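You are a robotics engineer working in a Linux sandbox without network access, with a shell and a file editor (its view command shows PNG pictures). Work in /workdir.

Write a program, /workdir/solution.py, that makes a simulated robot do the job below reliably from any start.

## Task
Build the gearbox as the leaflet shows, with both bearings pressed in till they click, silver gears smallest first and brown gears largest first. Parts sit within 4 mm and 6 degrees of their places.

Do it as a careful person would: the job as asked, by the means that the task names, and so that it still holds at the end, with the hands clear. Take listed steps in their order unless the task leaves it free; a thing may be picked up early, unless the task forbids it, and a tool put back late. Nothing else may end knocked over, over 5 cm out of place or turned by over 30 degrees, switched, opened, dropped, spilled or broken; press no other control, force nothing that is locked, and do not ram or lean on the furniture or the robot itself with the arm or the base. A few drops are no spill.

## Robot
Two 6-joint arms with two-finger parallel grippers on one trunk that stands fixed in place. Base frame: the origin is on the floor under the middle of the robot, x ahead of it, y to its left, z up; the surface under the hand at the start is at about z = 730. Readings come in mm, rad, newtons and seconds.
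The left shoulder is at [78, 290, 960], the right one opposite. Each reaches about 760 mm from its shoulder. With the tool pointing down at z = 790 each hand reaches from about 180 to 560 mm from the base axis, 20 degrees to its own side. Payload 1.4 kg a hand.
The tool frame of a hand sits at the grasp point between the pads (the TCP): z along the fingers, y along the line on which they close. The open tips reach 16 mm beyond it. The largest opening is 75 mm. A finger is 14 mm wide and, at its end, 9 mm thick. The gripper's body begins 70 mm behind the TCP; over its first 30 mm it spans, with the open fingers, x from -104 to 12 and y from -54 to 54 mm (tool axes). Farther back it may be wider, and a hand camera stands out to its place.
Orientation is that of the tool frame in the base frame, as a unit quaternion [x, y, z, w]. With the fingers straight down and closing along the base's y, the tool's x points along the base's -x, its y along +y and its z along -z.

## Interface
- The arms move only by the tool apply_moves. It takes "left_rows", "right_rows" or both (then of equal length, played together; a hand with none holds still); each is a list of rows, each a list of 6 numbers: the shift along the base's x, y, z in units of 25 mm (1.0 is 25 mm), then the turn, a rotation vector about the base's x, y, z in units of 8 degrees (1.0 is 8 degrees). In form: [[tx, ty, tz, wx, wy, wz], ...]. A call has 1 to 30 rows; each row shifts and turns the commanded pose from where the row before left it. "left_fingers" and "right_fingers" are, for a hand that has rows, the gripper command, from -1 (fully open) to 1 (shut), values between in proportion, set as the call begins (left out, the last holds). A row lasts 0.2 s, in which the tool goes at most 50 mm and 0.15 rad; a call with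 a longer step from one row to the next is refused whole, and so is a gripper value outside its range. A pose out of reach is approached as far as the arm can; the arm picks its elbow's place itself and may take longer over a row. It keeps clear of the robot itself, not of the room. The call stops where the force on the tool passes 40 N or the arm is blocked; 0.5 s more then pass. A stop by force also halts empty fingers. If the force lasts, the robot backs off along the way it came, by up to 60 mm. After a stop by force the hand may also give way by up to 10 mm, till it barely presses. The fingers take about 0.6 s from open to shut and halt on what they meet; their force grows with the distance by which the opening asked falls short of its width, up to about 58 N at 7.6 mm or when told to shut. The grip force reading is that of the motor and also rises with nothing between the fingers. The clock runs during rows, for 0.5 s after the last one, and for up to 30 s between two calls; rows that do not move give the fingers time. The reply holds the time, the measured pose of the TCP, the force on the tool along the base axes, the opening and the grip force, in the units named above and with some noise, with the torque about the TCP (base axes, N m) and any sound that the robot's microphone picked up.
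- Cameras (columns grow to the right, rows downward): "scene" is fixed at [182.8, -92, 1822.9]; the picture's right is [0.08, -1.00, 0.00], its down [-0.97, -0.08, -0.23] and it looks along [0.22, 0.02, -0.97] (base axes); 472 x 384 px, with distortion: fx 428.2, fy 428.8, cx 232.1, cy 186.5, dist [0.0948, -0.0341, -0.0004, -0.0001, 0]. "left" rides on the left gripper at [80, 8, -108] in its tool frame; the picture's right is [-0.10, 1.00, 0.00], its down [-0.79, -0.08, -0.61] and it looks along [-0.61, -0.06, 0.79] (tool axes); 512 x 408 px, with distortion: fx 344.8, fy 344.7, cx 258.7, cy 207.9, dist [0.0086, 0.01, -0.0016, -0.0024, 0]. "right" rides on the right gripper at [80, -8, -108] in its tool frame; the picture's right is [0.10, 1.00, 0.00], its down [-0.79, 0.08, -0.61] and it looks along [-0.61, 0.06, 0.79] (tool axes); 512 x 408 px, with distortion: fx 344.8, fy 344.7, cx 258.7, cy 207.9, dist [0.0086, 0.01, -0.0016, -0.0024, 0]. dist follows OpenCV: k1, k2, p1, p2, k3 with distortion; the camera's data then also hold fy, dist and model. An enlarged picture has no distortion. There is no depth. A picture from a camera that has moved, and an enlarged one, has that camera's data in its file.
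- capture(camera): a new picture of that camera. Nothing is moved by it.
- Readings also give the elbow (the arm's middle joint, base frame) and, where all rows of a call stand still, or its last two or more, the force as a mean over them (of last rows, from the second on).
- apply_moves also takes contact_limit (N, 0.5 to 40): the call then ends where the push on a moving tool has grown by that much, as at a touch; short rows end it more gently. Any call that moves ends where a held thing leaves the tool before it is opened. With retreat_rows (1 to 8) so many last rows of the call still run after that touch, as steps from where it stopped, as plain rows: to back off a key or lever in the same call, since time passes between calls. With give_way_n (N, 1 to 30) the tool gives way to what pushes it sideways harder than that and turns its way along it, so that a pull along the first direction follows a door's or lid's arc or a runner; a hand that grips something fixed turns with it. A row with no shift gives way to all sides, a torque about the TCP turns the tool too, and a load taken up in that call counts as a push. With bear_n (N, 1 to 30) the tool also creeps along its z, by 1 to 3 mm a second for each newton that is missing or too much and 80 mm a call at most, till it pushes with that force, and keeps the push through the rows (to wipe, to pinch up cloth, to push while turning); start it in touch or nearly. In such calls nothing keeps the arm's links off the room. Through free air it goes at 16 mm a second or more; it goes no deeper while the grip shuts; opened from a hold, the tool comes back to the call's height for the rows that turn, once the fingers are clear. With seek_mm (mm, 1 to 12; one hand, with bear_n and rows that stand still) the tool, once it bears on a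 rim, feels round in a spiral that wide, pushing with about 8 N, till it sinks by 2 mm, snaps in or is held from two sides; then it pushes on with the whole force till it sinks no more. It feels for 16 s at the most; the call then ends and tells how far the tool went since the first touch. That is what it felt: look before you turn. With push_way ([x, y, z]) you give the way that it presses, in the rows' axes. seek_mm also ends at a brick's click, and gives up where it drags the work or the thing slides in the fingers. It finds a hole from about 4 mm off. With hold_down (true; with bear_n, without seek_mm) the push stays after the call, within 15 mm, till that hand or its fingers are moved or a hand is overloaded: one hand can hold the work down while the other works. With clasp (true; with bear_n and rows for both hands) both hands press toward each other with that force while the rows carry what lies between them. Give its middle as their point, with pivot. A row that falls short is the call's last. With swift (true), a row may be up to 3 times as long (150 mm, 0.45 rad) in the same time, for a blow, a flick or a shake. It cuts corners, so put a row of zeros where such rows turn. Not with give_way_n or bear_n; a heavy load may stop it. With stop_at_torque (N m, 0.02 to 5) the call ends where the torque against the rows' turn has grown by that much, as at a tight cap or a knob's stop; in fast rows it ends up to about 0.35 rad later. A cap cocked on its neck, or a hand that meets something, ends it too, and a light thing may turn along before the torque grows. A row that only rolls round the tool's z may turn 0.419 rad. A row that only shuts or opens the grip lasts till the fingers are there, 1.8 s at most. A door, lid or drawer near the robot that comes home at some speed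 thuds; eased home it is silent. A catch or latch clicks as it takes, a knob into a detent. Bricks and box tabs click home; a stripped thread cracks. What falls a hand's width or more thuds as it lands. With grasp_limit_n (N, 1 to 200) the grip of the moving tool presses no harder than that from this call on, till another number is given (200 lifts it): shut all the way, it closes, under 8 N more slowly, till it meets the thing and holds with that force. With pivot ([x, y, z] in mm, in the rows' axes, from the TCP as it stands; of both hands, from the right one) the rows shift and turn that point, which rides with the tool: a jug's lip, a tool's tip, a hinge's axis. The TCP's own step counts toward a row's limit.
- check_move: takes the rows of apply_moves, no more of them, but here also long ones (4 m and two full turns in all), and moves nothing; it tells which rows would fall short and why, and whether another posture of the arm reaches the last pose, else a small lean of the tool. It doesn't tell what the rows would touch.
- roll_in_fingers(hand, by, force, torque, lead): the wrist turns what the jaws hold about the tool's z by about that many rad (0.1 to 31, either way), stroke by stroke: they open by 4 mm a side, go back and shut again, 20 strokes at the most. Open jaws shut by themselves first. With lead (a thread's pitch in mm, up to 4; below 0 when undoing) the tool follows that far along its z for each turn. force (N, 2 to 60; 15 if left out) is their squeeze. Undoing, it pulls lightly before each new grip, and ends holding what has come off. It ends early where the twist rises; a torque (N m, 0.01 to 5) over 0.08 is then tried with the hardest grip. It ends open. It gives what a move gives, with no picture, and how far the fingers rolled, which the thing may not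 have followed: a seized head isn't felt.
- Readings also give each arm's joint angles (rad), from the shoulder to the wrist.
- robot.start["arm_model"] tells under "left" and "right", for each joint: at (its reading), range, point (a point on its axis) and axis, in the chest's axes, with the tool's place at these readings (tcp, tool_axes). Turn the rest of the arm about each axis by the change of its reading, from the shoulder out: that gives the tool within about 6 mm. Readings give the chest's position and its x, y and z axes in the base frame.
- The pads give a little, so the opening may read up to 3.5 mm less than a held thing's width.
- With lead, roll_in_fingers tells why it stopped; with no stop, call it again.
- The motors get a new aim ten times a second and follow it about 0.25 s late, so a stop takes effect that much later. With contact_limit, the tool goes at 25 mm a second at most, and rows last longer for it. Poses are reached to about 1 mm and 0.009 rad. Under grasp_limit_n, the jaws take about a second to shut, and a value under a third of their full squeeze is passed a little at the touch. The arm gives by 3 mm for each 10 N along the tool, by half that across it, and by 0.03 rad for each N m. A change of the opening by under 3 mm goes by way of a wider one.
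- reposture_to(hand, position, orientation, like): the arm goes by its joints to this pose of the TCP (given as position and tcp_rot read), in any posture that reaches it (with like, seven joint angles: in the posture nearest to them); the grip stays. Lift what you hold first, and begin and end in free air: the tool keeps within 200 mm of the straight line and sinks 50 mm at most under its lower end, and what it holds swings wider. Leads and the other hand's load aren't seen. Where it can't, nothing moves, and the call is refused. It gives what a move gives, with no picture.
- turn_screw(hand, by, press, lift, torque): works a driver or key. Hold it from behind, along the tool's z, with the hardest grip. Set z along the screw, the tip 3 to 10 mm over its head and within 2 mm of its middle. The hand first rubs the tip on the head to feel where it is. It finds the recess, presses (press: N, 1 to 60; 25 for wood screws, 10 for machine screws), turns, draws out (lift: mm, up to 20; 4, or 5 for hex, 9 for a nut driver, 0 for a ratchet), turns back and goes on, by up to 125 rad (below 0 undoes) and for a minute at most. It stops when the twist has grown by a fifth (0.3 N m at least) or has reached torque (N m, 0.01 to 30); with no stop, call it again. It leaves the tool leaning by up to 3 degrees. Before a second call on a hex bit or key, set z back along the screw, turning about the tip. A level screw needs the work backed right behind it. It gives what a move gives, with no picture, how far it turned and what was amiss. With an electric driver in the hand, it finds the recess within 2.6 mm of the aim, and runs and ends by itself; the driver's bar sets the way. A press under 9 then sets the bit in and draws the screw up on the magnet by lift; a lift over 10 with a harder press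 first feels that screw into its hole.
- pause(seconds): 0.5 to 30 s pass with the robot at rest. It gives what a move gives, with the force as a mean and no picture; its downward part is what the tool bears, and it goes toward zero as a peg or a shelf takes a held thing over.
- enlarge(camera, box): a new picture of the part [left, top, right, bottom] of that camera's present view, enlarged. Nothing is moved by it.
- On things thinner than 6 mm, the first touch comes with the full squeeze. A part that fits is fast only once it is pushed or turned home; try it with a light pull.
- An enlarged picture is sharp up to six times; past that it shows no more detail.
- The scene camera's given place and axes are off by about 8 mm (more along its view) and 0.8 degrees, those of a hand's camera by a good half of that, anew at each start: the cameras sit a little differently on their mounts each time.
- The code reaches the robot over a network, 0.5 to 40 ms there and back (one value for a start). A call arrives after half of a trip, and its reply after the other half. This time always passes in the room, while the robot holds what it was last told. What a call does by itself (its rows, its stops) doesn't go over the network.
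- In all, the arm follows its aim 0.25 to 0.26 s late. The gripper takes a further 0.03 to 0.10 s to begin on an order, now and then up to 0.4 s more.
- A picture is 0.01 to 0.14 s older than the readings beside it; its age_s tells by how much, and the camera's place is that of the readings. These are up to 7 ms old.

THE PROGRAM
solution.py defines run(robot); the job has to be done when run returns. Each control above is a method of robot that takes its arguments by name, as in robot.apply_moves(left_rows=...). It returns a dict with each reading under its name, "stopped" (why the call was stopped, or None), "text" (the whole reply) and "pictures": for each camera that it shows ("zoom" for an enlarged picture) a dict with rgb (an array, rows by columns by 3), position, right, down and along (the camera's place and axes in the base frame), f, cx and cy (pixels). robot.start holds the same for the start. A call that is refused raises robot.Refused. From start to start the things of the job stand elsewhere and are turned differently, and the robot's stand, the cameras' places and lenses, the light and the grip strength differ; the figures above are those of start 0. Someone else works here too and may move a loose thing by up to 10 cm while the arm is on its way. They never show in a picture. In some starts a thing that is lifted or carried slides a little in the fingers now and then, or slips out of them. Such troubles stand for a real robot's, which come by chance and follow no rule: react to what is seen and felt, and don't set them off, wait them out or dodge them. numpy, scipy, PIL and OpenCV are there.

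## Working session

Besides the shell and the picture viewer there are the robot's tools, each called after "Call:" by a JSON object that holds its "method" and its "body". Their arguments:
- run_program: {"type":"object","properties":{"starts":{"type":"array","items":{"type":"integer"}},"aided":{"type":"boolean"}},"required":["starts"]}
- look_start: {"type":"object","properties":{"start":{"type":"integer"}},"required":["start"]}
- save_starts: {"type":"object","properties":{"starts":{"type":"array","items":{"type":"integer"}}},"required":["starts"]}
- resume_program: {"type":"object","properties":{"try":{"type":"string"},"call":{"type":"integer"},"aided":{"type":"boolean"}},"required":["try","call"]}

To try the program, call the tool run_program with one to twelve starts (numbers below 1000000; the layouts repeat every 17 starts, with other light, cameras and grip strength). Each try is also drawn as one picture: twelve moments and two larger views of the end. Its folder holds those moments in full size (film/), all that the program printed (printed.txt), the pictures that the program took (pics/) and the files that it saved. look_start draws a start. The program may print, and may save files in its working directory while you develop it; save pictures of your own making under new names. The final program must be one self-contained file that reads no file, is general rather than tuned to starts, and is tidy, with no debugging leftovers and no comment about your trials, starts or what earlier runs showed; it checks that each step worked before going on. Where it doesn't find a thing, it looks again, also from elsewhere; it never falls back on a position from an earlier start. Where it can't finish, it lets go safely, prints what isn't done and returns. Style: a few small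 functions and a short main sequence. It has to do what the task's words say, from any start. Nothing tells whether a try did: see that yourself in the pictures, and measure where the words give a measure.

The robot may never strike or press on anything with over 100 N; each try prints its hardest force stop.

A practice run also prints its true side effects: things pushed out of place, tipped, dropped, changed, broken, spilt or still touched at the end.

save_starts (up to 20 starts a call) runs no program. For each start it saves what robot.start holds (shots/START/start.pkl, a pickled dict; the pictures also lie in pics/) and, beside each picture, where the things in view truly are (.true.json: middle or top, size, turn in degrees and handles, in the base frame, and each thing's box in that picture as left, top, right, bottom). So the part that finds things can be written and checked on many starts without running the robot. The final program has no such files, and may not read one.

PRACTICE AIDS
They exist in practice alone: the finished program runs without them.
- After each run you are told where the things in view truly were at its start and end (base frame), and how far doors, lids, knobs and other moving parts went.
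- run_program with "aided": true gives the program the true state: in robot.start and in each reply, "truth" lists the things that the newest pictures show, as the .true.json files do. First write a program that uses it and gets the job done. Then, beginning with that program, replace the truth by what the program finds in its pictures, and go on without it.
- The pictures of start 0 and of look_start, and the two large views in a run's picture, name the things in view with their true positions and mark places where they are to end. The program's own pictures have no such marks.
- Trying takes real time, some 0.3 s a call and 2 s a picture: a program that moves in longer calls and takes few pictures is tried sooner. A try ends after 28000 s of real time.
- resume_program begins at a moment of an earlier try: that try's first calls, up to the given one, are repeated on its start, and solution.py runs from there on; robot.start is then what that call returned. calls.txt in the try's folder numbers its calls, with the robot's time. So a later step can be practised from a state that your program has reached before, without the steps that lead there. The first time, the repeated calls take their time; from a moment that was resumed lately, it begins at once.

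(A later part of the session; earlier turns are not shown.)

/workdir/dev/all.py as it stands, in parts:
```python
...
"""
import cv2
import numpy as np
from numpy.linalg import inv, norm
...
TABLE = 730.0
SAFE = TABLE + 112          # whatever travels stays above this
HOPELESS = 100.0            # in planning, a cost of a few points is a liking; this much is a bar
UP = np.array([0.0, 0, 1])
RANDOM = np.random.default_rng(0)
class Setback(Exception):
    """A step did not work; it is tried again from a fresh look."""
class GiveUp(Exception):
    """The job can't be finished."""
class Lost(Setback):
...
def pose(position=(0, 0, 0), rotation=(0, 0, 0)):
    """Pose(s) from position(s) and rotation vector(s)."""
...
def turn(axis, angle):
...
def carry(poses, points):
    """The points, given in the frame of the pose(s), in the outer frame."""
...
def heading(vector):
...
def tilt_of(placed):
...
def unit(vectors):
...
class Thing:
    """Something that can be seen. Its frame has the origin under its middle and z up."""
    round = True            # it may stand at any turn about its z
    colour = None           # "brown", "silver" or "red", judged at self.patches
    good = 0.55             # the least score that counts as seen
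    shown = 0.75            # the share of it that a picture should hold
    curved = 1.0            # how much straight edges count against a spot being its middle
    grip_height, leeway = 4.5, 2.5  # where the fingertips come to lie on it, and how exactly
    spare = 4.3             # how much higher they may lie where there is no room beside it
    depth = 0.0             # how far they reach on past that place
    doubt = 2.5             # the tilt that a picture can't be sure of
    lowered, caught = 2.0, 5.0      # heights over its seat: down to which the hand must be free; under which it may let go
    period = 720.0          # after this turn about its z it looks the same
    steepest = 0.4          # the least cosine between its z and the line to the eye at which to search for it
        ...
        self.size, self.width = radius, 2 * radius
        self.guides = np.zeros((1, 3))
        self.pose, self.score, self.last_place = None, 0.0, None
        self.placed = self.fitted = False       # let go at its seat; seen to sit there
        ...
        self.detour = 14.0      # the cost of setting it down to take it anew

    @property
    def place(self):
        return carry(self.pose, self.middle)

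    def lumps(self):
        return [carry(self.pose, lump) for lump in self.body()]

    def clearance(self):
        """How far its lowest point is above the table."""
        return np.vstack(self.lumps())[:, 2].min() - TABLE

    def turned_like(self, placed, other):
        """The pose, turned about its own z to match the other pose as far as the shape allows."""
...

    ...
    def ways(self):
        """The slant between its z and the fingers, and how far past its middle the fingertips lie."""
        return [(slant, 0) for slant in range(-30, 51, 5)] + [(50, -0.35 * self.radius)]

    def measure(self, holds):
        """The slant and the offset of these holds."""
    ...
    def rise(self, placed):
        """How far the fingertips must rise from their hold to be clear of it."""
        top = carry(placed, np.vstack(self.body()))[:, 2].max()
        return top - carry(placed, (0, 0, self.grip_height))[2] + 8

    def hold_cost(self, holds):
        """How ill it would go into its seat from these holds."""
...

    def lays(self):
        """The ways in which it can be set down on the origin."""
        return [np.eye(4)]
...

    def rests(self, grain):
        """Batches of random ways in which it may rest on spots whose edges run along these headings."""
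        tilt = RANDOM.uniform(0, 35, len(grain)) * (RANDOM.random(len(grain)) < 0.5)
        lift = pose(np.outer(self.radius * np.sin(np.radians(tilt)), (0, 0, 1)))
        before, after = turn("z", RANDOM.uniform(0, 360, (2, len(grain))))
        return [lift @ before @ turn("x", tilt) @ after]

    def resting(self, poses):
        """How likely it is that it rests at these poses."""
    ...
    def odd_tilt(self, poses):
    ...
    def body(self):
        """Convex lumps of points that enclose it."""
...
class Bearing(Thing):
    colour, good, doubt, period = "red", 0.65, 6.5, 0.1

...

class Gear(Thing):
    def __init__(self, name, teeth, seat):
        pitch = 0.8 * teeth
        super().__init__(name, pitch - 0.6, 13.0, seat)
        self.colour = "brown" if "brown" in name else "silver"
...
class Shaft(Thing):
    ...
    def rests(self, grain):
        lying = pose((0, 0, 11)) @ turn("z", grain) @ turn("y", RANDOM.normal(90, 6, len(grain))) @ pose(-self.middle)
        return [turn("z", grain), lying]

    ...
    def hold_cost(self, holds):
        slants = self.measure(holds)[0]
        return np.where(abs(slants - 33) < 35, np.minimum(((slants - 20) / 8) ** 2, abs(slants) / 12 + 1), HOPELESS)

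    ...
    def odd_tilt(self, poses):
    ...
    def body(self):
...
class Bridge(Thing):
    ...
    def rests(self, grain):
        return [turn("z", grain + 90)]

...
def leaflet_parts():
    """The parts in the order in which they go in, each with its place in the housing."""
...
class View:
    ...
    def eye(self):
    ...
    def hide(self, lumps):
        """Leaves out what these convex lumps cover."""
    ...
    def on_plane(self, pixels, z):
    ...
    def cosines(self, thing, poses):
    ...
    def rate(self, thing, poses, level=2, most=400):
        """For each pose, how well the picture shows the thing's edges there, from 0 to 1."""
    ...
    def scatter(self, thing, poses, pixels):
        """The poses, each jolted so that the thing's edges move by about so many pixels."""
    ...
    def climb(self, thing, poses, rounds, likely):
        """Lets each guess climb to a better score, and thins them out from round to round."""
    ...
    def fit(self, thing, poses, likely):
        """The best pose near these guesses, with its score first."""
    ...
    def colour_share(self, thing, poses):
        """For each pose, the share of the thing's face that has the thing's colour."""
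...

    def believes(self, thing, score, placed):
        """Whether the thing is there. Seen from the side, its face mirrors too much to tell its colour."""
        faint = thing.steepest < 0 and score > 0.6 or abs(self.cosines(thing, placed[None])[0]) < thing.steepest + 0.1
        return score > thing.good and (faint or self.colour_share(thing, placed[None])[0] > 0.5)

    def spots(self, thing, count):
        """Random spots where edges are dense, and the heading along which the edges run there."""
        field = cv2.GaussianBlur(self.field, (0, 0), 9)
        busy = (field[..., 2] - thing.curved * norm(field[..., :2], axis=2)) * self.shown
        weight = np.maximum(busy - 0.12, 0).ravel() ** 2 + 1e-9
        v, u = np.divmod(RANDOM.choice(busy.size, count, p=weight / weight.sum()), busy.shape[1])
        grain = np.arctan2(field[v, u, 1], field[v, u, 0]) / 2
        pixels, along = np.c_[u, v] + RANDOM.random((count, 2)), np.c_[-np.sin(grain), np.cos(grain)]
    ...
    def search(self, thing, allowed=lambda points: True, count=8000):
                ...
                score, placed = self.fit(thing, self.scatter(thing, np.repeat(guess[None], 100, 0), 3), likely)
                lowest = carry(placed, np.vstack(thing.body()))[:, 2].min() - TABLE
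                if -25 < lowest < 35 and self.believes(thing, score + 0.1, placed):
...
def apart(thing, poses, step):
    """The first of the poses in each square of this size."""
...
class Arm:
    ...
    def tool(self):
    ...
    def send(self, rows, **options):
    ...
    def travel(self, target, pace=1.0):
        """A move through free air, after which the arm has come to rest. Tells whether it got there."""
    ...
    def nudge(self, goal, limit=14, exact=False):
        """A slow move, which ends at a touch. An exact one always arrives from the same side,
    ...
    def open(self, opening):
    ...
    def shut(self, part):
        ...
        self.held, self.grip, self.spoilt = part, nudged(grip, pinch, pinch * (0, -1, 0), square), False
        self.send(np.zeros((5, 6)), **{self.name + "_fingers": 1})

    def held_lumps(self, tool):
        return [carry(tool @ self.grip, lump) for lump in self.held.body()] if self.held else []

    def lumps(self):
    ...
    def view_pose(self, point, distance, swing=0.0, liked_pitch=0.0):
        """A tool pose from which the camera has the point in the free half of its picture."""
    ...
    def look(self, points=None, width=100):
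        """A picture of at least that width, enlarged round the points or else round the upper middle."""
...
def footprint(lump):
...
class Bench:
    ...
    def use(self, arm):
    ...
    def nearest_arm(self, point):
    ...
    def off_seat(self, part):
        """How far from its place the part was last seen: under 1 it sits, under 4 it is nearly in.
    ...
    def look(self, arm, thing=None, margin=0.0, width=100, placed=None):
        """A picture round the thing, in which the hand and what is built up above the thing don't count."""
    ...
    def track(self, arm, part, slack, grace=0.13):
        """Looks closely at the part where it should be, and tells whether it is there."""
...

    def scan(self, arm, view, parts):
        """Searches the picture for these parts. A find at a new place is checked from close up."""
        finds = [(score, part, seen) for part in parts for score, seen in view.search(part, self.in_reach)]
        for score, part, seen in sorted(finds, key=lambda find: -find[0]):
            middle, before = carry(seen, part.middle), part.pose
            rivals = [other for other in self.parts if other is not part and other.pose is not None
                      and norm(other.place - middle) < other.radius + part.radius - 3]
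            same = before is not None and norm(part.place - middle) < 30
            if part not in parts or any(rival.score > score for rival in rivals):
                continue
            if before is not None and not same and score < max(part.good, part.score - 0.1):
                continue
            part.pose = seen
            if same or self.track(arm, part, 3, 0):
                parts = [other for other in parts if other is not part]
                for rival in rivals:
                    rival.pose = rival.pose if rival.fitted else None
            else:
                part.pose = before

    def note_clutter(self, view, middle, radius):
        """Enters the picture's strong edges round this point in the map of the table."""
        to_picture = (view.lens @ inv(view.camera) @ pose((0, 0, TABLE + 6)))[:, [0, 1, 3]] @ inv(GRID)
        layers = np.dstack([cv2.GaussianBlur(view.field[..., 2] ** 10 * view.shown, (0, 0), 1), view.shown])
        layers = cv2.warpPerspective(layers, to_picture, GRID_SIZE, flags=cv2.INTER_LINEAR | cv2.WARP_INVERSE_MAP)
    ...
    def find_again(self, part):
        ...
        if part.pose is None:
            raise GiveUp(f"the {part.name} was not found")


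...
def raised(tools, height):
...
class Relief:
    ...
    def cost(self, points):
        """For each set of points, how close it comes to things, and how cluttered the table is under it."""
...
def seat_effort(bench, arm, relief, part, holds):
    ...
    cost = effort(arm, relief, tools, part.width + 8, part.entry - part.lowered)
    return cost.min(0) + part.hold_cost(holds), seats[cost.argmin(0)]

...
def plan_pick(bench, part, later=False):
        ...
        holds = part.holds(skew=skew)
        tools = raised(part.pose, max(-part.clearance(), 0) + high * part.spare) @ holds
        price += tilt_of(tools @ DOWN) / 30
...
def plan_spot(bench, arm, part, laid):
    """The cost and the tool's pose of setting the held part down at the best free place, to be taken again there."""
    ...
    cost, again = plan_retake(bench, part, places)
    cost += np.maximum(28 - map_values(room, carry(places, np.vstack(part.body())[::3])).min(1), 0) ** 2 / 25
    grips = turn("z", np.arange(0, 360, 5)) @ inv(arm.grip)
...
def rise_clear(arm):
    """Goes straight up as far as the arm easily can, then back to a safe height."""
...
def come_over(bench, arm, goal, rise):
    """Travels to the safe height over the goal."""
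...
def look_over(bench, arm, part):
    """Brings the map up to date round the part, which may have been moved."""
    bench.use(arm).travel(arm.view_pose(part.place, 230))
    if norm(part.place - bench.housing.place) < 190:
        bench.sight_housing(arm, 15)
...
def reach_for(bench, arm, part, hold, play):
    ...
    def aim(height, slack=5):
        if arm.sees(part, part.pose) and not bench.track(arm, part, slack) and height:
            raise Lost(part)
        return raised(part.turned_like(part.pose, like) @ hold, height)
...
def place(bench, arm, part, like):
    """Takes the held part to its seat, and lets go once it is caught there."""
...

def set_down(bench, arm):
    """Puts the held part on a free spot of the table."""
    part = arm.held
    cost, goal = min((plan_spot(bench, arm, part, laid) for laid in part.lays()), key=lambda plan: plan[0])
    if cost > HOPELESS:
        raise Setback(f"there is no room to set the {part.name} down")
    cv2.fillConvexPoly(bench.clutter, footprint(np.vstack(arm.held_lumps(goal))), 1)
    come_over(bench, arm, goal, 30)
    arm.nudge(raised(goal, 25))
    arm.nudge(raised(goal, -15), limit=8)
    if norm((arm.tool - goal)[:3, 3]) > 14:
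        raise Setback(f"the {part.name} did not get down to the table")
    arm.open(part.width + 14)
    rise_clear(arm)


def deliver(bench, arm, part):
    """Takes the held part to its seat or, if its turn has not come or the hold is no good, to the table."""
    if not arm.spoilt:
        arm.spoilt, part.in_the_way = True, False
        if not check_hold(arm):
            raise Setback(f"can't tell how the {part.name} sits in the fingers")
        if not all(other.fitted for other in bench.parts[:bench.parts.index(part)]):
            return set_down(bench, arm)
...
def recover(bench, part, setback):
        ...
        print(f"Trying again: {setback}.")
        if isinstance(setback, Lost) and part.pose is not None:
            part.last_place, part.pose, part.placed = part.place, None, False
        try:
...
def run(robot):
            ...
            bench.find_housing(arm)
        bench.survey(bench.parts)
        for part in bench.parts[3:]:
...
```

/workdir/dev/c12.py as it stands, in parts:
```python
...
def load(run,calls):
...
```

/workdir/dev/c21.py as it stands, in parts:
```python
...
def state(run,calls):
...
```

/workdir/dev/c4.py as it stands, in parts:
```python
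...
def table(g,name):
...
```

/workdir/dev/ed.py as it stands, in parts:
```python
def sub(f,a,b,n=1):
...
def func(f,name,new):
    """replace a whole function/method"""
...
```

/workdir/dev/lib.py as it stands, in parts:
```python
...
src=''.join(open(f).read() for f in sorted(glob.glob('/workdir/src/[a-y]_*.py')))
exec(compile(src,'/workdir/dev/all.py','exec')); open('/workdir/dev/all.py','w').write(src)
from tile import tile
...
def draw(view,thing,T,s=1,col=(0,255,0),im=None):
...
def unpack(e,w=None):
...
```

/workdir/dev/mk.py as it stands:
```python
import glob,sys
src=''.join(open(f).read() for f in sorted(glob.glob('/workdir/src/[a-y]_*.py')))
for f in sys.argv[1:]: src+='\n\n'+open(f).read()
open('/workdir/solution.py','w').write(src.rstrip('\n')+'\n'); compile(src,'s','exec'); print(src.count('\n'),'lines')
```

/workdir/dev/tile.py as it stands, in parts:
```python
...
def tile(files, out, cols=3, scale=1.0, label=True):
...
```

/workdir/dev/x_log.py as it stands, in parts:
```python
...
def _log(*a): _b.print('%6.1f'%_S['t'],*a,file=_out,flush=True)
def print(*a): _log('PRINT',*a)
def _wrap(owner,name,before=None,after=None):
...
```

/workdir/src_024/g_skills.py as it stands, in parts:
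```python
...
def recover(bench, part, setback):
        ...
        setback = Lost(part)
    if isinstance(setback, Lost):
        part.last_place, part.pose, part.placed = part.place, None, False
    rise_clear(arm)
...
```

```bash
cd /workdir; cp -r src src_029; cd dev; cat > /tmp/e1.py <<'EOF'
import sys; sys.path.insert(0,'/workdir/dev')
from ed import *
# 3: costs
sub('a','HOPELESS = 100.0 ','HOPELESS = 500.0 ')
sub('b','abs(slants) / 12 + 1), HOPELESS)','abs(slants) / 12 + 1), 80)')
sub('f','''    return cost.min(0) + part.hold_cost(holds), seats[cost.argmin(0)]''',
'''    blind = abs(part.measure(holds)[0]) > 44        # the camera would not see the housing
    return cost.min(0) + part.hold_cost(holds) + HOPELESS * blind, seats[cost.argmin(0)]''')
# 1: lost only in a good view
func('d','sees','''
    def sees(self, part, placed, grazing=0.17):
        """Whether the part, at this pose, is in the camera's picture and not seen too much from the side."""
        local = inv(self.tool @ self.mount) @ placed
        sight = unit(carry(local, part.middle))
        inside = all(abs(sight[:2]) < (0.65 * sight[2], 0.52 * sight[2]))
        return inside and -sight @ local[:3, 2] > part.steepest - grazing
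''')
sub('g','''        if arm.sees(part, part.pose) and not bench.track(arm, part, slack) and height:
            raise Lost(part)''','''        if arm.sees(part, part.pose) and not bench.track(arm, part, slack):
            if height and arm.sees(part, part.pose, -0.05):
                raise Lost(part)''')
# 4: fallen parts
func('b','clearance','''
    def clearance(self, poses):
        """How far its lowest point is above the table, at each pose."""
        return (poses[..., 2, :3] @ self.hull.T).min(-1) + poses[..., 2, 3] - TABLE

    def forget(self):
        if self.pose is not None:
            self.last_place, self.pose, self.placed = self.place, None, False
''')
sub('b','''    def lumps(self):
        return [carry(self.pose, lump) for lump in self.body()]
''','''    @property
    def strayed(self):
        """Whether it has got away once, so that it may lean or stand in any way."""
        return self.last_place is not None

    @cached_property
    def hull(self):
        return np.vstack(self.body())

    def lumps(self):
        return [carry(self.pose, lump) for lump in self.body()]
''')
sub('a','import cv2\n','from functools import cached_property\n\nimport cv2\n')
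sub('b','carry(placed, np.vstack(self.body()))','carry(placed, self.hull)')
func('b','rests','''
    def rests(self, grain):
        """Batches of random ways in which it may be turned on spots whose edges run along these headings."""
        count = len(grain)
        tilts = [RANDOM.uniform(0, 35, count) * (RANDOM.random(count) < 0.5)]
        tilts += [RANDOM.uniform(35, 115, count).clip(0, 90) for _ in range(3 * self.strayed)]
        return [turn("z", RANDOM.uniform(0, 360, count)) @ turn("x", tilt) @ turn("z", 7 * grain) for tilt in tilts]
''')
func('b','resting','''
    def resting(self, poses, floor):
        """How likely it is that it rests at these poses, on something of this height."""
        odd = 0 if self.strayed else self.odd_tilt(poses)
        return 1 / (1 + ((self.clearance(poses) - floor - 3) / 28) ** 4 + (odd / 45) ** 4)
''')
sub('b','''        lying = pose((0, 0, 11)) @ turn("z", grain) @ turn("y", RANDOM.normal(90, 6, len(grain))) @ pose(-self.middle)
        return [turn("z", grain), lying]''','''        spreads = (6, 30, 30) if self.strayed else (6,)
        return [turn("z", grain)] + [turn("z", grain) @ turn("y", RANDOM.normal(90, s, len(grain))) for s in spreads]''')
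sub('b','''        return [turn("z", grain + 90)]''','''        leans = [RANDOM.normal(0, (15, 25, 0), (len(grain), 3)) for _ in range(3 * self.strayed)]
        return [turn("z", grain + 90) @ pose(rotation=lean) for lean in [(0, 0, 0)] + leans]''')
func('c','search','''
    def search(self, thing, allowed=lambda points: True, floor=0.0, count=8000):
        """Likely poses of the thing at rest so high over the table, the best first, each with its score."""
        def likely(poses):
            return thing.resting(poses, floor) * (self.cosines(thing, poses) > thing.steepest)

        pixels, grain = self.spots(thing, count)
        found = []
        for rests in thing.rests(grain + RANDOM.normal(0, 4, count) + RANDOM.choice((0, 180), count)):
            middle = carry(rests, thing.middle)
            heights = middle[:, 2] - thing.clearance(rests) + floor + RANDOM.normal(3, 5 + floor / 10, count)
            poses = pose(self.on_plane(pixels, heights) - middle) @ rests
            poses = poses[(self.colour_share(thing, poses) > 0.3) & (likely(poses) > 0) & allowed(poses[:, :3, 3])]
            if not len(poses):
                continue
            poses = apart(thing, poses[np.argsort(-self.rate(thing, poses, 0, 60))], 5)[:100]
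            poses = self.climb(thing, poses, ((0, 5, 20, 50), (0, 4, 25, 30), (1, 3, 30, 20), (1, 3, 30, 12)), likely)
            for guess in apart(thing, poses, 20)[:2]:
                score, placed = self.fit(thing, self.scatter(thing, np.repeat(guess[None], 100, 0), 3), likely)
                if -25 < thing.clearance(placed) - floor < 35 and self.believes(thing, score + 0.1, placed):
                    found.append((score, placed))
        return sorted(found, key=lambda result: -result[0])
''')
sub('f','max(-part.clearance(), 0)','max(-part.clearance(part.pose), 0)')
sub('f','np.vstack(part.body())[::3]','part.hull[::3]')
sub('e','np.vstack(thing.body()))','thing.hull)')
sub('g','''        if isinstance(setback, Lost) and part.pose is not None:
            part.last_place, part.pose, part.placed = part.place, None, False''','''        if isinstance(setback, Lost):
            part.forget()''')
EOF
python3 /tmp/e1.py; grep -n "body())" ../src/*; cat > c23.py <<'EOF'
from lib import *
# offline search for a strayed part in logged views: c23.py RUN "part" views...
run,name=sys.argv[1:3]; p=[q for q in leaflet_parts() if q.name==name][0]; p.last_place=np.zeros(3); ims=[]
for n in sys.argv[3:]:
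    n,_,fl=n.partition(':')
    v=unpack(pickle.load(open(f'/workdir/runs/{run}/v/{n}.pkl','rb')))
    for k in range(3):
        t=time.time(); F=v.search(p,floor=float(fl or 0))
        print(n,'%.1fs'%(time.time()-t),' | '.join('%.2f %s t%.0f cos%.2f'%(s,carry(T,p.middle).round(),tilt_of(T),v.cosines(p,T[None])[0]) for s,T in F[:4]))
    ims.append(draw(v,p if F else None,F[0][1] if F else None))
cv2.imwrite('t.png',tile(ims))
EOF
cat tile.py; python3 c23.py 029_start31 "large brown gear" 154 155 166 168 169 179 181
```

```text
../src/b_models.py:62:        return np.vstack(self.body())
import sys, cv2, numpy as np, glob
def tile(files, out, cols=3, scale=1.0, label=True):
    ims=[]
    for f in files:
        im=cv2.imread(f) if isinstance(f,str) else f
        if scale!=1: im=cv2.resize(im,None,fx=scale,fy=scale,interpolation=cv2.INTER_CUBIC if scale>1 else cv2.INTER_AREA)
        if label and isinstance(f,str): cv2.putText(im,f.split('/')[-1][:-4],(3,14),0,0.45,(0,255,255),1)
        ims.append(im)
    H=max(i.shape[0] for i in ims); W=max(i.shape[1] for i in ims)
    rows=(len(ims)+cols-1)//cols
    o=np.zeros((rows*H,cols*W,3),np.uint8)
    for k,i in enumerate(ims):
        o[k//cols*H:k//cols*H+i.shape[0],k%cols*W:k%cols*W+i.shape[1]]=i
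    cv2.imwrite(out,o)
if __name__=='__main__':
    tile(sys.argv[4:],sys.argv[1],int(sys.argv[2]),float(sys.argv[3]))
154 1.0s 
154 1.0s 
154 0.9s 
155 0.9s 
155 0.9s 
155 0.9s 
166 1.2s 0.46 [426. -44. 757.] t90 cos0.38 | 0.45 [431. -44. 749.] t90 cos0.38
166 1.2s 0.46 [430. -44. 751.] t90 cos0.38 | 0.46 [426. -44. 757.] t90 cos0.38
166 1.2s 0.47 [432. -44. 747.] t90 cos0.38 | 0.46 [431. -44. 749.] t90 cos0.38
168 1.2s 
168 1.0s 
168 0.9s 
169 1.2s 
169 1.1s 
169 1.2s 
179 1.0s 0.48 [424. -42. 756.] t90 cos0.47
179 1.0s 0.45 [424. -42. 756.] t90 cos0.47
179 1.2s 0.46 [424. -42. 756.] t90 cos0.47
181 1.0s 
181 0.9s 
181 0.8s Traceback (most recent call last):
  File "/workdir/dev/c23.py", line 11, in <module>
    cv2.imwrite('t.png',tile(ims))
                        ~~~~^^^^^
TypeError: tile() missing 1 required positional argument: 'out'
```

```bash
cd /workdir/dev; cat > c24.py <<'EOF'
from lib import *
run,name=sys.argv[1:3]; p=[q for q in leaflet_parts() if q.name==name][0]; p.last_place=np.zeros(3); ims=[]; p.good=0.3
for n in sys.argv[3:]:
    n,_,fl=n.partition(':')
    v=unpack(pickle.load(open(f'/workdir/runs/{run}/v/{n}.pkl','rb'))); F=v.search(p,floor=float(fl or 0))
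    if not F: print(n,'none'); continue
    s,T=F[0]; u=(v.pixels(carry(T,p.middle))*4).astype(int); print(n,'%.2f'%s,carry(T,p.middle),tilt_of(T),v.cosines(p,T[None]),v.colour_share(p,T[None]),'px/mm',v.f/norm(v.eye-T[:3,3]))
    for im in (draw(v,None,None,4),draw(v,p,T,4)):
        im=cv2.copyMakeBorder(im,200,200,200,200,0); ims.append(im[u[1]:u[1]+400,u[0]:u[0]+400].copy())
tile(ims,'t.png',4)
EOF
sed -i "s/cv2.imwrite('t.png',tile(ims))/tile(ims,'t.png')/" c23.py; python3 c24.py 029_start31 "large brown gear" 154 166 179
```

```text
154 0.43 [424.89 -41.42 758.82] 90.53984580913631 [0.57] [0.98] px/mm 1.7060398141220514
166 0.46 [430.42 -44.35 749.68] 90.21388678627673 [0.38] [0.97] px/mm 1.6568535575272065
179 0.44 [423.82 -42.02 756.39] 90.10346391366822 [0.47] [0.98] px/mm 1.6458981857528407
```

View /workdir/dev/t.png

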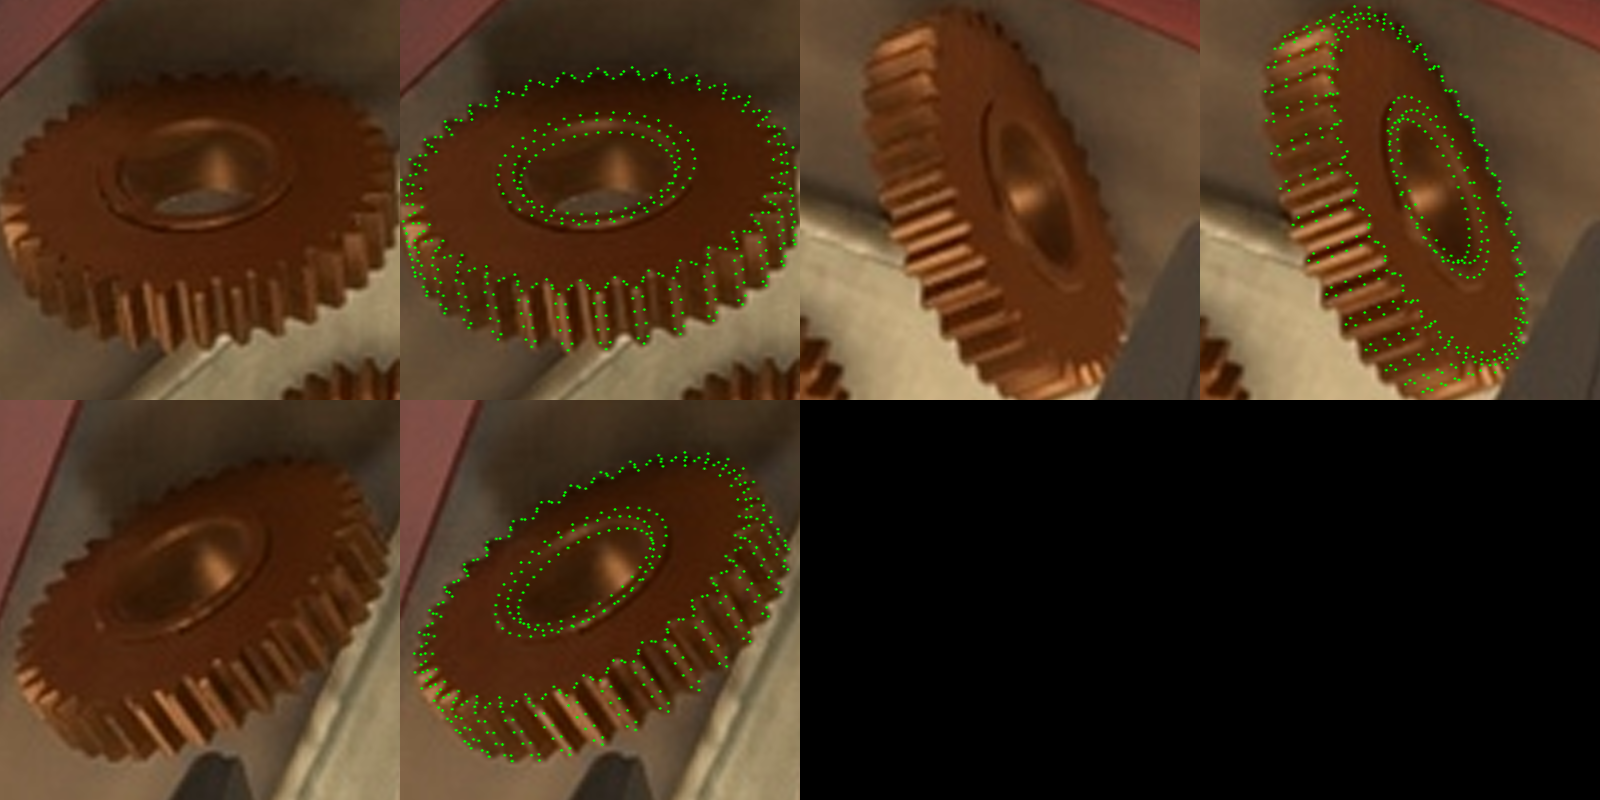

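```bash
cd /workdir/dev; cat > c25.py <<'EOF'
from c21 import *
# false-find levels for strayed parts: c25.py RUN:calls from to
run,calls=sys.argv[1].split(':'); b=state(run,calls); known={p.name:p.place for p in b.parts}; known['large brown gear']=np.array([426,-45,757]) if '31' in run else known['large brown gear']
from collections import defaultdict
tr,fa=defaultdict(list),defaultdict(list)
for n in range(int(sys.argv[2]),int(sys.argv[3])):
    v=unpack(pickle.load(open(f'/workdir/runs/{run}/v/{n}.pkl','rb')))
    for p in leaflet_parts():
        p.last_place=np.zeros(3); p.good=0.3
        for s,T in v.search(p,b.in_reach,count=5000):
            m=carry(T,p.middle); near=min(known,key=lambda k:norm(known[k]-m))
            (tr if norm(m-known[p.name])<20 else fa)[p.name].append((round(s,2),n,int(tilt_of(T)),near if norm(known[near]-m)<45 else str(m.round())))
for p in b.parts:
    print(p.name,'true',sorted({(x[1]):x[0] for x in sorted(tr[p.name])}.values())); print('    false',[(float(x[0]),)+x[1:] for x in sorted(fa[p.name],reverse=True)[:4]])
EOF
python3 c25.py 029_start31:438 154 168 | sed -e 's/np.float32(\([0-9.]*\))/\1/g' -e 's/\([0-9]\.[0-9][0-9]\)[0-9]*/\1/g' > /tmp/o1 & python3 c25.py 029_start31:438 168 182 | sed -e 's/np.float32(\([0-9.]*\))/\1/g' -e 's/\([0-9]\.[0-9][0-9]\)[0-9]*/\1/g' > /tmp/o2; wait; cat /tmp/o1 /tmp/o2
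```

```text
small bearing true []
    false [(0.51, 157, 16, '[ 390. -172.  734.]'), (0.5, 157, 16, '[ 389. -172.  736.]'), (0.49, 157, 87, '[ 392. -172.  742.]'), (0.48, 166, 3, '[400.  47. 713.]')]
large bearing true [np.float64(0.47), np.float64(0.55), np.float64(0.55), np.float64(0.55), np.float64(0.55)]
    false [(0.54, 155, 43, 'brown shaft'), (0.43, 159, 109, '[643. -82. 738.]'), (0.43, 158, 118, '[ 642. -116.  740.]'), (0.37, 158, 59, '[685.  65. 735.]')]
silver shaft true [np.float64(0.48), np.float64(0.54), np.float64(0.64), np.float64(0.69)]
    false [(0.55, 157, 21, 'brown shaft'), (0.54, 164, 163, 'bridge'), (0.52, 155, 2, '[ 325. -141.  753.]'), (0.49, 162, 15, '[ 368. -311.  750.]')]
brown shaft true [np.float64(0.55), np.float64(0.61), np.float64(0.62), np.float64(0.67), np.float64(0.71)]
    false [(0.7, 155, 172, 'brown shaft'), (0.65, 157, 159, 'large bearing'), (0.65, 155, 175, 'brown shaft'), (0.55, 154, 138, '[478. -44. 772.]')]
large brown gear true [np.float64(0.42), np.float64(0.47)]
    false [(0.47, 161, 49, 'medium brown gear'), (0.47, 161, 15, 'medium brown gear'), (0.43, 161, 51, 'medium brown gear'), (0.43, 161, 18, 'medium brown gear')]
small silver gear true [np.float64(0.8)]
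    false [(0.47, 165, 50, 'medium silver gear'), (0.47, 165, 46, 'medium silver gear'), (0.46, 165, 47, 'medium silver gear'), (0.45, 165, 22, 'medium silver gear')]
medium brown gear true [np.float64(0.85)]
    false [(0.46, 166, 87, 'large brown gear'), (0.43, 158, 5, 'small brown gear'), (0.42, 158, 3, 'small brown gear'), (0.41, 158, 3, 'small brown gear')]
medium silver gear true [np.float64(0.64), np.float64(0.65), np.float64(0.71), np.float64(0.74)]
    false [(0.5, 157, 42, 'large silver gear'), (0.49, 160, 21, 'small silver gear'), (0.44, 160, 63, 'small silver gear'), (0.44, 160, 17, 'small silver gear')]
small brown gear true [np.float64(0.54), np.float64(0.57), np.float64(0.59), np.float64(0.6), np.float64(0.63), np.float64(0.72)]
    false [(0.53, 158, 93, 'small brown gear'), (0.42, 166, 79, 'large brown gear'), (0.4, 166, 80, 'large brown gear'), (0.4, 161, 38, 'medium brown gear')]
large silver gear true [np.float64(0.75), np.float64(0.88)]
    false [(0.39, 165, 28, 'medium silver gear'), (0.37, 165, 55, 'medium silver gear'), (0.36, 155, 22, 'medium silver gear'), (0.35, 165, 35, 'medium silver gear')]
bridge true [np.float64(0.85)]
    false [(0.47, 167, 37, '[ 446. -205.  737.]'), (0.47, 163, 32, '[614. 141. 750.]'), (0.47, 163, 31, '[629.  92. 732.]'), (0.47, 163, 31, '[626. 133. 735.]')]
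small bearing true []
    false [(0.51, 180, 79, '[ 394. -168.  733.]'), (0.51, 180, 78, '[ 395. -168.  731.]'), (0.51, 180, 20, '[ 393. -167.  723.]'), (0.5, 179, 0, '[ 386. -186.  716.]')]
large bearing true []
    false [(0.4, 180, 29, '[ 390. -164.  721.]'), (0.4, 173, 30, '[597. 121. 765.]'), (0.39, 180, 36, '[ 378. -173.  753.]'), (0.39, 175, 100, '[242.  46. 767.]')]
silver shaft true [np.float64(0.42), np.float64(0.53)]
    false [(0.6, 175, 137, 'medium brown gear'), (0.55, 169, 145, 'small brown gear'), (0.45, 177, 112, '[ 241. -477.  763.]'), (0.45, 177, 109, '[ 242. -480.  761.]')]
brown shaft true [np.float64(0.36)]
    false [(0.58, 179, 143, '[466. -38. 779.]'), (0.57, 180, 141, 'brown shaft'), (0.57, 179, 136, '[469. -53. 768.]'), (0.57, 169, 153, 'large brown gear')]
large brown gear true [np.float64(0.26), np.float64(0.4), np.float64(0.45)]
    false [(0.49, 175, 12, 'medium brown gear'), (0.48, 175, 10, 'medium brown gear'), (0.42, 175, 70, 'medium brown gear'), (0.4, 175, 64, 'medium brown gear')]
small silver gear true [np.float64(0.8), np.float64(0.94)]
    false [(0.49, 169, 33, 'medium silver gear'), (0.49, 169, 27, 'medium silver gear'), (0.48, 169, 38, 'medium silver gear'), (0.48, 169, 26, 'medium silver gear')]
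medium brown gear true [np.float64(0.37), np.float64(0.75)]
    false [(0.42, 181, 85, 'large brown gear'), (0.42, 179, 6, 'small brown gear'), (0.4, 179, 89, 'large brown gear'), (0.4, 179, 89, 'large brown gear')]
medium silver gear true [np.float64(0.68), np.float64(0.85), np.float64(0.86), np.float64(0.9)]
    false [(0.53, 172, 11, 'small silver gear'), (0.52, 172, 11, 'small silver gear'), (0.5, 174, 74, 'medium silver gear'), (0.5, 172, 12, 'small silver gear')]
small brown gear true [np.float64(0.63), np.float64(0.66), np.float64(0.68)]
    false [(0.46, 181, 83, 'large brown gear'), (0.44, 181, 83, 'large brown gear'), (0.44, 181, 83, 'large brown gear'), (0.43, 181, 84, 'large brown gear')]
large silver gear true [np.float64(0.86)]
    false [(0.4, 181, 35, 'medium silver gear'), (0.4, 174, 11, 'medium silver gear'), (0.39, 181, 21, 'medium silver gear'), (0.39, 176, 24, 'medium silver gear')]
bridge true [np.float64(0.63), np.float64(0.92)]
    false [(0.56, 169, 39, '[549. -94. 749.]'), (0.54, 169, 39, '[550. -98. 747.]'), (0.54, 169, 39, '[ 553. -185.  748.]'), (0.53, 181, 43, '[ 550. -198.  750.]')]
```

```bash
cd /workdir/dev; grep -h " hold " /workdir/runs/02[49]*/log.txt | awk '{n=$3" "$4; if($5=="gear")n=n" gear"; if($3=="bridge")n="bridge"; w[n]=w[n]" "$NF} END{for(k in w)print k, w[k]}' | sort | cut -c1-220; cat > /tmp/e2.py <<'EOF'
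import sys; sys.path.insert(0,'/workdir/dev')
from ed import *
sub('b','''        """Whether it has got away once, so that it may lean or stand in any way."""
        return self.last_place is not None''','''        """Whether it has got away, so that it may lean or stand in any way."""
        return self.pose is None and self.last_place is not None''')
sub('b','''    shown = 0.75 ''','''    shade = 0.0             # how much less will do where it stands steeply, with its face in the shade
    shown = 0.75 ''')
sub('b','''    colour, good, doubt, period = "red", 0.65, 6.5, 0.1''','''    colour, good, shade, doubt, period = "red", 0.65, 0.1, 6.5, 0.1''')
sub('b','''class Gear(Thing):
''','''class Gear(Thing):
    shade = 0.14

''')
sub('b','''        return [(slant, 0) for slant in range(-30, 51, 5)] + [(50, -0.35 * self.radius)]''',
'''        steep = [(slant, -6) for slant in (-42, -54, -66, -78, -90)]
        return steep + [(slant, 0) for slant in range(-30, 51, 5)] + [(50, -0.35 * self.radius)]''')
func('b','lays','''
    def lays(self, slant):
        """The ways to set it down on the origin from a hold of this slant. If aslant, it falls flat by itself."""
        tilt = min(-slant - 15, 60) if slant < -35 else 0
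        return [pose((0, 0, self.radius * np.sin(np.radians(tilt))), (0, tilt, 0))]
''')
sub('b','''    def lays(self):
        return [np.eye(4), pose((-39''','''    def lays(self, slant):
        return [np.eye(4), pose((-39''')
func('c','believes','''
    def believes(self, thing, score, placed):
        """Whether the thing is there. Seen from the side, its face mirrors too much to tell its colour."""
        sideways = abs(self.cosines(thing, placed[None])[0]) < thing.steepest + 0.1
        coloured = sideways or thing.steepest < 0 and score > 0.6 or self.colour_share(thing, placed[None])[0] > 0.5
        return coloured and score + thing.shade * (tilt_of(placed) > 40) > thing.good

    def in_line(self, point, thing):
        """Whether the point lies on the thing, as the picture has it."""
        marks = carry(thing.pose, np.vstack([thing.patches, thing.middle])) - self.eye
        return norm(np.cross(marks, unit(point - self.eye)), axis=1).min() < 12
''')
func('e','in_reach','''
    def may_rest(self, points, floor):
        """Whether the points lie where the parts are laid out or, for a raised floor, over the housing."""
        x, y, _ = np.moveaxis(points - self.housing.pose[:3, 3], -1, 0)
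        return (abs(x) < 85) & (abs(y) < 125) if floor else (-200 < x) & (x < 325) & (abs(y) < 430)
''')
sub('c','def search(self, thing, allowed=lambda points: True, floor','def search(self, thing, allowed=lambda points, floor: True, floor')
sub('c','''            poses = poses[(self.colour_share(thing, poses) > 0.3) & (likely(poses) > 0) & allowed(poses[:, :3, 3])]
''','''            able = (self.colour_share(thing, poses) > 0.3) & (likely(poses) > 0)
            poses = poses[able & allowed(carry(poses, thing.middle), floor)]
''')
func('e','scan','''
    def scan(self, arm, view, parts):
        """Searches the picture for these parts. A find at a new place is checked from close up."""
        floors = (0, 25, 50, 75) if self.parts[2].fitted else (0, 25)
        finds = [(score, part, seen) for part in parts for floor in (floors if part.strayed else [0])
                 for score, seen in view.search(part, self.may_rest, floor)]
        for score, part, seen in sorted(finds, key=lambda find: -find[0]):
            middle, before = carry(seen, part.middle), part.pose
            rivals = [other for other in self.parts
                      if other is not part and other.pose is not None and view.in_line(middle, other)]
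            same = before is not None and norm(part.place - middle) < 30
            if part not in parts or any(score < (0.62 if part.strayed else rival.score) for rival in rivals):
                continue
            if before is not None and score < max(part.good, 0 if same else part.score - 0.1):
                continue
            part.pose = seen
            if not (same or self.track(arm, part, 3, 0)):
                part.pose = before
                continue
            parts = [other for other in parts if other is not part]
            for rival in rivals:
                if not rival.fitted and norm(rival.place - middle) < 0.7 * (rival.radius + part.radius):
                    rival.pose = None
''')
func('e','survey','''
    def outlooks(self, near):
        """Points of the table to look at, each with the distance, swing and pitch; first those round this place."""
        angles = ((0, 0), (50, 25), (-50, 25), (0, 30))
        if near is not None:
            yield from ((np.r_[near[:2], TABLE + 10], 280, *angle) for angle in angles)
        for shift, angle in zip((0, -60, 45, 0), angles):
            cells = [self.housing.pose[:3, 3] + (x + shift, y * side + shift * side / 2, 0) for side in (1, -1)
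                     for x, y in ((-60, 90), (-60, 270), (90, 270), (240, 270), (240, 90), (90, 90))]
            for cell in cells if near is None else sorted(cells, key=lambda cell: norm(cell - near)):
                yield cell, 340, *angle

    def survey(self, wanted, near=None, least=0):
        """Looks over the table from at least so many places, till the wanted parts are found."""
        for count, (point, distance, swing, pitch) in enumerate(self.outlooks(near)):
            if count >= least and all(part.pose is not None for part in wanted):
                return
            arm = self.nearest_arm(point)
            arm.travel(arm.view_pose(point, distance, swing * arm.side, pitch))
            view = self.look(arm, width=300)
            self.note_clutter(view, point, 160)
            view.hide(arm.lumps())
            alike = [part.colour for part in wanted if part.strayed]
            self.scan(arm, view, [part for part in self.parts
                                  if part.pose is None or part.colour in alike and not part.fitted])
''')
sub('g','bench.survey(bench.parts)','bench.survey(bench.parts, least=12)')
sub('e','''            raise GiveUp(f"the {part.name} was not found")''','''            raise GiveUp(f"the {part.name} was not found")
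        part.placed = self.off_seat(part) < 4''')
sub('g','''    bench.use(arm).travel(arm.view_pose(part.place, 230))
''','''    face = (turn("z", -heading(part.place - arm.base)) @ part.pose)[:3, 2]
    steep = part.shade > 0 and tilt_of(part.pose) > 35
    bench.use(arm).travel(arm.view_pose(part.place, 230, steep * np.clip(heading(-face), -80, 80), steep * 25))
''')
func('g','set_down','''
def set_down(bench, arm):
    """Puts the held part on a free spot of the table."""
    part = arm.held
    plans = [plan_spot(bench, arm, part, laid) for laid in part.lays(part.measure(inv(arm.grip))[0])]
    cost, goal = min(plans, key=lambda plan: plan[0])
    if cost > HOPELESS:
        raise Setback(f"there is no room to set the {part.name} down")
    cv2.fillConvexPoly(bench.clutter, footprint(np.vstack(arm.held_lumps(goal))), 1)
    come_over(bench, arm, goal, 30)
    arm.nudge(raised(goal, 28))
    arm.nudge(raised(goal, 14), exact=True)
    for _ in range(4):
        before = arm.tool[2, 3]
        if arm.send([(0, 0, -1.2, 0, 0, 0)] * 14, contact_limit=7) and before - arm.tool[2, 3] < 2:
            break
    if norm((arm.tool - goal)[:3, 3]) > 18:
        raise Setback(f"the {part.name} did not get down to the table")
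    arm.open(part.width + 14)
    if part.odd_tilt(part.pose) > 22:
        part.forget()
    rise_clear(arm)
''')
sub('d','''        self.send(np.zeros((5, 6)), **{self.name + "_fingers": 1})
''','''        self.send(np.zeros((5, 6)), **{self.name + "_fingers": 1})
        if abs(self.opening + 1 - part.width) > 3:
            self.open(part.width + 14)
            raise Lost(part)
''')
EOF
python3 /tmp/e2.py; sed -i 's/b.in_reach/b.may_rest/' c25.py; grep -n "lays()\|in_reach" *.py | grep -v all.py
```

```text
bridge  16.7 16.7 17.2 16.8 17.0 17.0 16.7 16.7 17.1 16.9 16.9 17.0 17.3 17.3
brown shaft  19.7 19.7 19.4 19.6 19.4 19.4 19.3 19.3 19.7 19.7 19.4 19.4 19.4 19.5 19.5 19.3 19.3 19.7 19.7
large bearing  38.7 38.7 38.6 38.5 39.0 39.0 38.4 38.5 38.5 38.8 38.7 38.7 38.7 38.6 38.6 39.4 39.0 39.0
large brown gear  52.2 52.2 52.2 52.2 52.4 52.4 52.1 52.1 52.1 52.1 52.2 52.2 52.2 52.2 52.0 52.0 51.9 51.7 51.9 51.9 51.9 52.0 52.3 52.3 52.3 52.3 52.5 52.5 52.5 52.5 52.4 52.4 52.4 52.4 52.1 52.1 52.1 52.1 52.2 52.2 52
large silver gear  44.4 44.4 44.3 44.3 43.9 43.9 43.7 44.2 44.2 44.0 44.0 44.4 44.4
medium brown gear  45.7 45.7 46.0 46.0 45.6 45.6 45.7 45.7 45.9 45.9 46.3 45.7 45.7
medium silver gear  35.7 35.7 36.1 36.1 36.0 36.0 35.8 35.8 36.4 36.4 35.9 35.7
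silver shaft  15.4 15.4 15.2 15.2 15.5 15.5 14.9 15.1 15.2 15.5 15.5 15.2 15.2 15.2 15.2 15.3 15.3 15.4 15.4 15.0 15.3 15.0 14.9 10.2 10.2
small bearing  26.1 26.1 26.4 26.4 26.3 26.3 26.3 26.3 26.5 26.5 26.3 26.3 26.6 26.6 26.7 26.7 26.7 26.7 26.6
small brown gear  37.5 37.5 37.6 37.6 37.1 37.1 37.2 37.2 37.6 37.6 37.3 37.3
small silver gear  29.5 29.5 29.0 29.0 29.0 29.0 29.5 29.5 29.5 29.5 29.3 29.3 29.0 29.0 29.6 29.6 29.3 29.3 28.9 28.9
c12.py:15:        c,G=min((plan_spot(b,a,p,l) for l in p.lays()),key=lambda r:r[0]); print(c,show(G),a.strain(G)); hi=aloft(a,raised(G,30),load_points(a)); print('  ',show(hi),a.strain(hi))
c21.py:20:        plans=[plan_spot(b,arm,p,l) for l in p.lays()]; c,g=min(plans,key=lambda x:x[0]); print('   spot',[round(x[0]) for x in plans],'strain %.2f (%.1fs)'%(arm.strain(g),time.time()-t))
```

```bash
cd /workdir/dev; sed -i 's/p.lays()/p.lays(p.measure(hold)[0])/' c21.py; sed -n 436,446p /workdir/runs/029_start31/calls.txt | cut -c1-200; python3 c21.py 029_start31:97 029_start31:420 2>&1 | tail -12; cat >> x_log.py <<'EOF'
_wrap(View,'search',after=lambda r,v,th,*a,**k:r and getattr(th,'strayed',False) and _log('  find#%d'%v.n,th.name,*a[1:],' | '.join('%.2f %s t%.0f'%(s,carry(T,th.middle).round(),tilt_of(T)) for s,T in r[:3])))
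EOF
python3 - <<'EOF'
import pickle,numpy as np
D=pickle.load(open('/workdir/runs/029_start31/st/438_808.7.pkl','rb')); print([ (a['name'],a['held']) for a in D['arms']], D['parts'][4].keys())
EOF
```

```text
436 807.0 s apply_moves
437 807.7 s apply_moves
438 808.7 s pause
439 808.7 s enlarge
440 813.8 s apply_moves
441 816.1 s apply_moves
442 817.6 s pause
443 821.7 s apply_moves
444 822.7 s pause
445 822.8 s enlarge
446 828.5 s apply_moves
029_start31 medium brown gear
  at [226.  37. 735.] tilt 0 cost 58 left slant -20 pitch 21 head 31 strain 0.86 onward 3 (1.8s)
029_start31 large brown gear
  at [503. 118. 736.] tilt 0 cost 10 left slant 5 pitch 5 head 47 strain 0.00 onward 1 (0.9s)
[('left', 'large brown gear'), ('right', None)] dict_keys(['pose', 'score', 'last_place', 'placed', 'fitted', 'in_the_way', 'steps', 'tried', 'detour'])
```

```bash
cd /workdir/dev; python3 - <<'EOF'
import pickle,numpy as np
D=pickle.load(open('/workdir/runs/029_start31/st/438_808.7.pkl','rb'))
D['arms'][0]['held']=None; D['parts'][4].update(pose=None,last_place=np.array([384.,-39,852]))
pickle.dump(D,open('/workdir/runs/029_start31/st/442_817.6.pkl','wb'))
EOF
echo "STOP_AFTER='large brown gear'" > /tmp/x_stop.py; python3 mk.py x_log.py /tmp/x_stop.py
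```

```text
1612 lines
```

Call:
{"method": "resume_program", "body": {"try": "029_start31", "call": 442}}

```text
start 31: the program crashed; ended at 815 s after 0 calls; force stops 0; side effects: none; picture: runs/030_start31/film.png
truly, at the start (base frame, mm): silver gear shaft middle [430.0, -49.0, 747.0], turned -111.0 degrees; small silver gear middle [451.0, 245.0, 736.0], turned -95.0 degrees; medium silver gear middle [490.0, -226.0, 740.0], turned 37.0 degrees; large silver gear middle [257.0, -256.0, 736.0], turned -40.0 degrees; brown gear shaft middle [577.0, -16.0, 769.0], turned -147.0 degrees; large brown gear middle [499.0, 132.0, 740.0], turned -71.0 degrees; medium brown gear middle [226.0, 48.0, 736.0], turned -160.0 degrees; small brown gear middle [490.0, -65.0, 740.0], turned 154.0 degrees; shaft bridge middle [285.0, -189.0, 736.0], turned 177.0 degrees; small red-sealed bearing middle [413.0, -108.0, 738.0], turned -180.0 degrees; large red-sealed bearing middle [442.0, 307.0, 736.0], turned -88.0 degrees; yellow bump stop middle [290.0, 430.0, 741.0], turned -90.0 degrees; black spring cap middle [390.0, 410.0, 739.0], turned -90.0 degrees; long gear tray middle [509.0, -81.0, 735.0], turned -88.0 degrees; spring collar middle [290.0, 660.0, 739.0], turned -90.0 degrees; red shock spring middle [460.0, 650.0, 787.0], turned -90.0 degrees
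truly, at the end (base frame, mm): silver gear shaft middle [534.0, -180.0, 744.0], turned 128.0 degrees; small silver gear middle [451.0, 245.0, 736.0], turned -95.0 degrees; medium silver gear middle [491.0, -228.0, 740.0], turned 37.0 degrees; large silver gear middle [257.0, -256.0, 736.0], turned -40.0 degrees; brown gear shaft middle [538.0, -37.0, 746.0], turned 99.0 degrees; large brown gear middle [511.0, 116.0, 740.0], turned -12.0 degrees; medium brown gear middle [275.0, 283.0, 736.0], turned 157.0 degrees; shaft bridge middle [327.0, -324.0, 736.0], turned -150.0 degrees; large red-sealed bearing middle [325.0, -76.0, 759.0], turned -166.0 degrees; long gear tray middle [509.0, -84.0, 735.0], turned -88.0 degrees; shaft block middle [325.0, 153.0, 742.0], turned -90.0 degrees; cork clutch disc middle [318.0, -485.0, 744.0], turned -90.0 degrees; ribbed drain board middle [390.0, -557.0, 736.0], turned -90.0 degrees; cork clutch disc middle [318.0, -629.0, 744.0], turned -76.0 degrees; cork clutch disc middle [462.0, -485.0, 744.0], turned -62.0 degrees; cork clutch disc middle [462.0, -629.0, 744.0], turned -48.0 degrees
CRASH
Traceback (most recent call last):
  File "solution.py", line 1608, in run
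    b=_S['bench']; _b.print('fitted',sum(p.fitted for p in b.parts),'loose',b.loose()); _log('END real %.0f'%(_t.time()-t),'cpu %.0f'%_t.process_time(),'calls',_S['calls'],'fitted',sum(p.fitted for p in b.parts),'clicks',sum(a.clicks for a in b.arms),'housing',b.housing.pose[:3,3]); cv2.imwrite('clutter.png',(b.clutter*255).astype(np.uint8))
                                                           ^^^^^^^
AttributeError: 'NoneType' object has no attribute 'parts'
```

```bash
cd /workdir/runs/030_start31; ls; cat log.txt | tail; tail -3 calls.txt; wc -l calls.txt; sed -n 436,446p calls.txt
```

```text
calls.txt
film
film.png
log.txt
printed.txt
solution.py
v
  File "solution.py", line 1606, in run
    try: _run(_Counter(robot))
         ~~~~^^^^^^^^^^^^^^^^^
  File "solution.py", line 1509, in run
    bench = Bench(robot)
  File "solution.py", line 1586, in _resume
    f=sorted(glob.glob('/workdir/runs/*_start%s*/st/*_%.1f.pkl'%(_os.getcwd().split('start')[-1].split('_')[0].split('/')[0] if 'start' in _os.getcwd() else '',robot.start['time'])))[-1]; D=_pk.load(open(f,'rb')); _log('RESUME',f); _S['resumed']=1
      ~~~~~~~~~~~~~~~~~~~~~~~~~~~~~~~~~~~~~~~~~~~~~~~~~~~~~~~~~~~~~~~~~~~~~~~~~~~~~~~~~~~~~~~~~~~~~~~~~~~~~~~~~~~~~~~~~~~~~~~~~~~~~~~~~~~~~~~~~~~~~~~~~~~~~~~~~~~~~~~~~~~~~~~~~~~~~~~~^^^^
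IndexError: list index out of range

440 811.4 s apply_moves
441 813.8 s apply_moves
442 815.3 s pause
442 calls.txt
436 803.8 s apply_moves
437 804.5 s apply_moves
438 805.5 s pause
439 805.6 s enlarge
440 811.4 s apply_moves
441 813.8 s apply_moves
442 815.3 s pause
```

```bash
cd /workdir/dev; python3 mk.py x_log.py
```

```text
1609 lines
```

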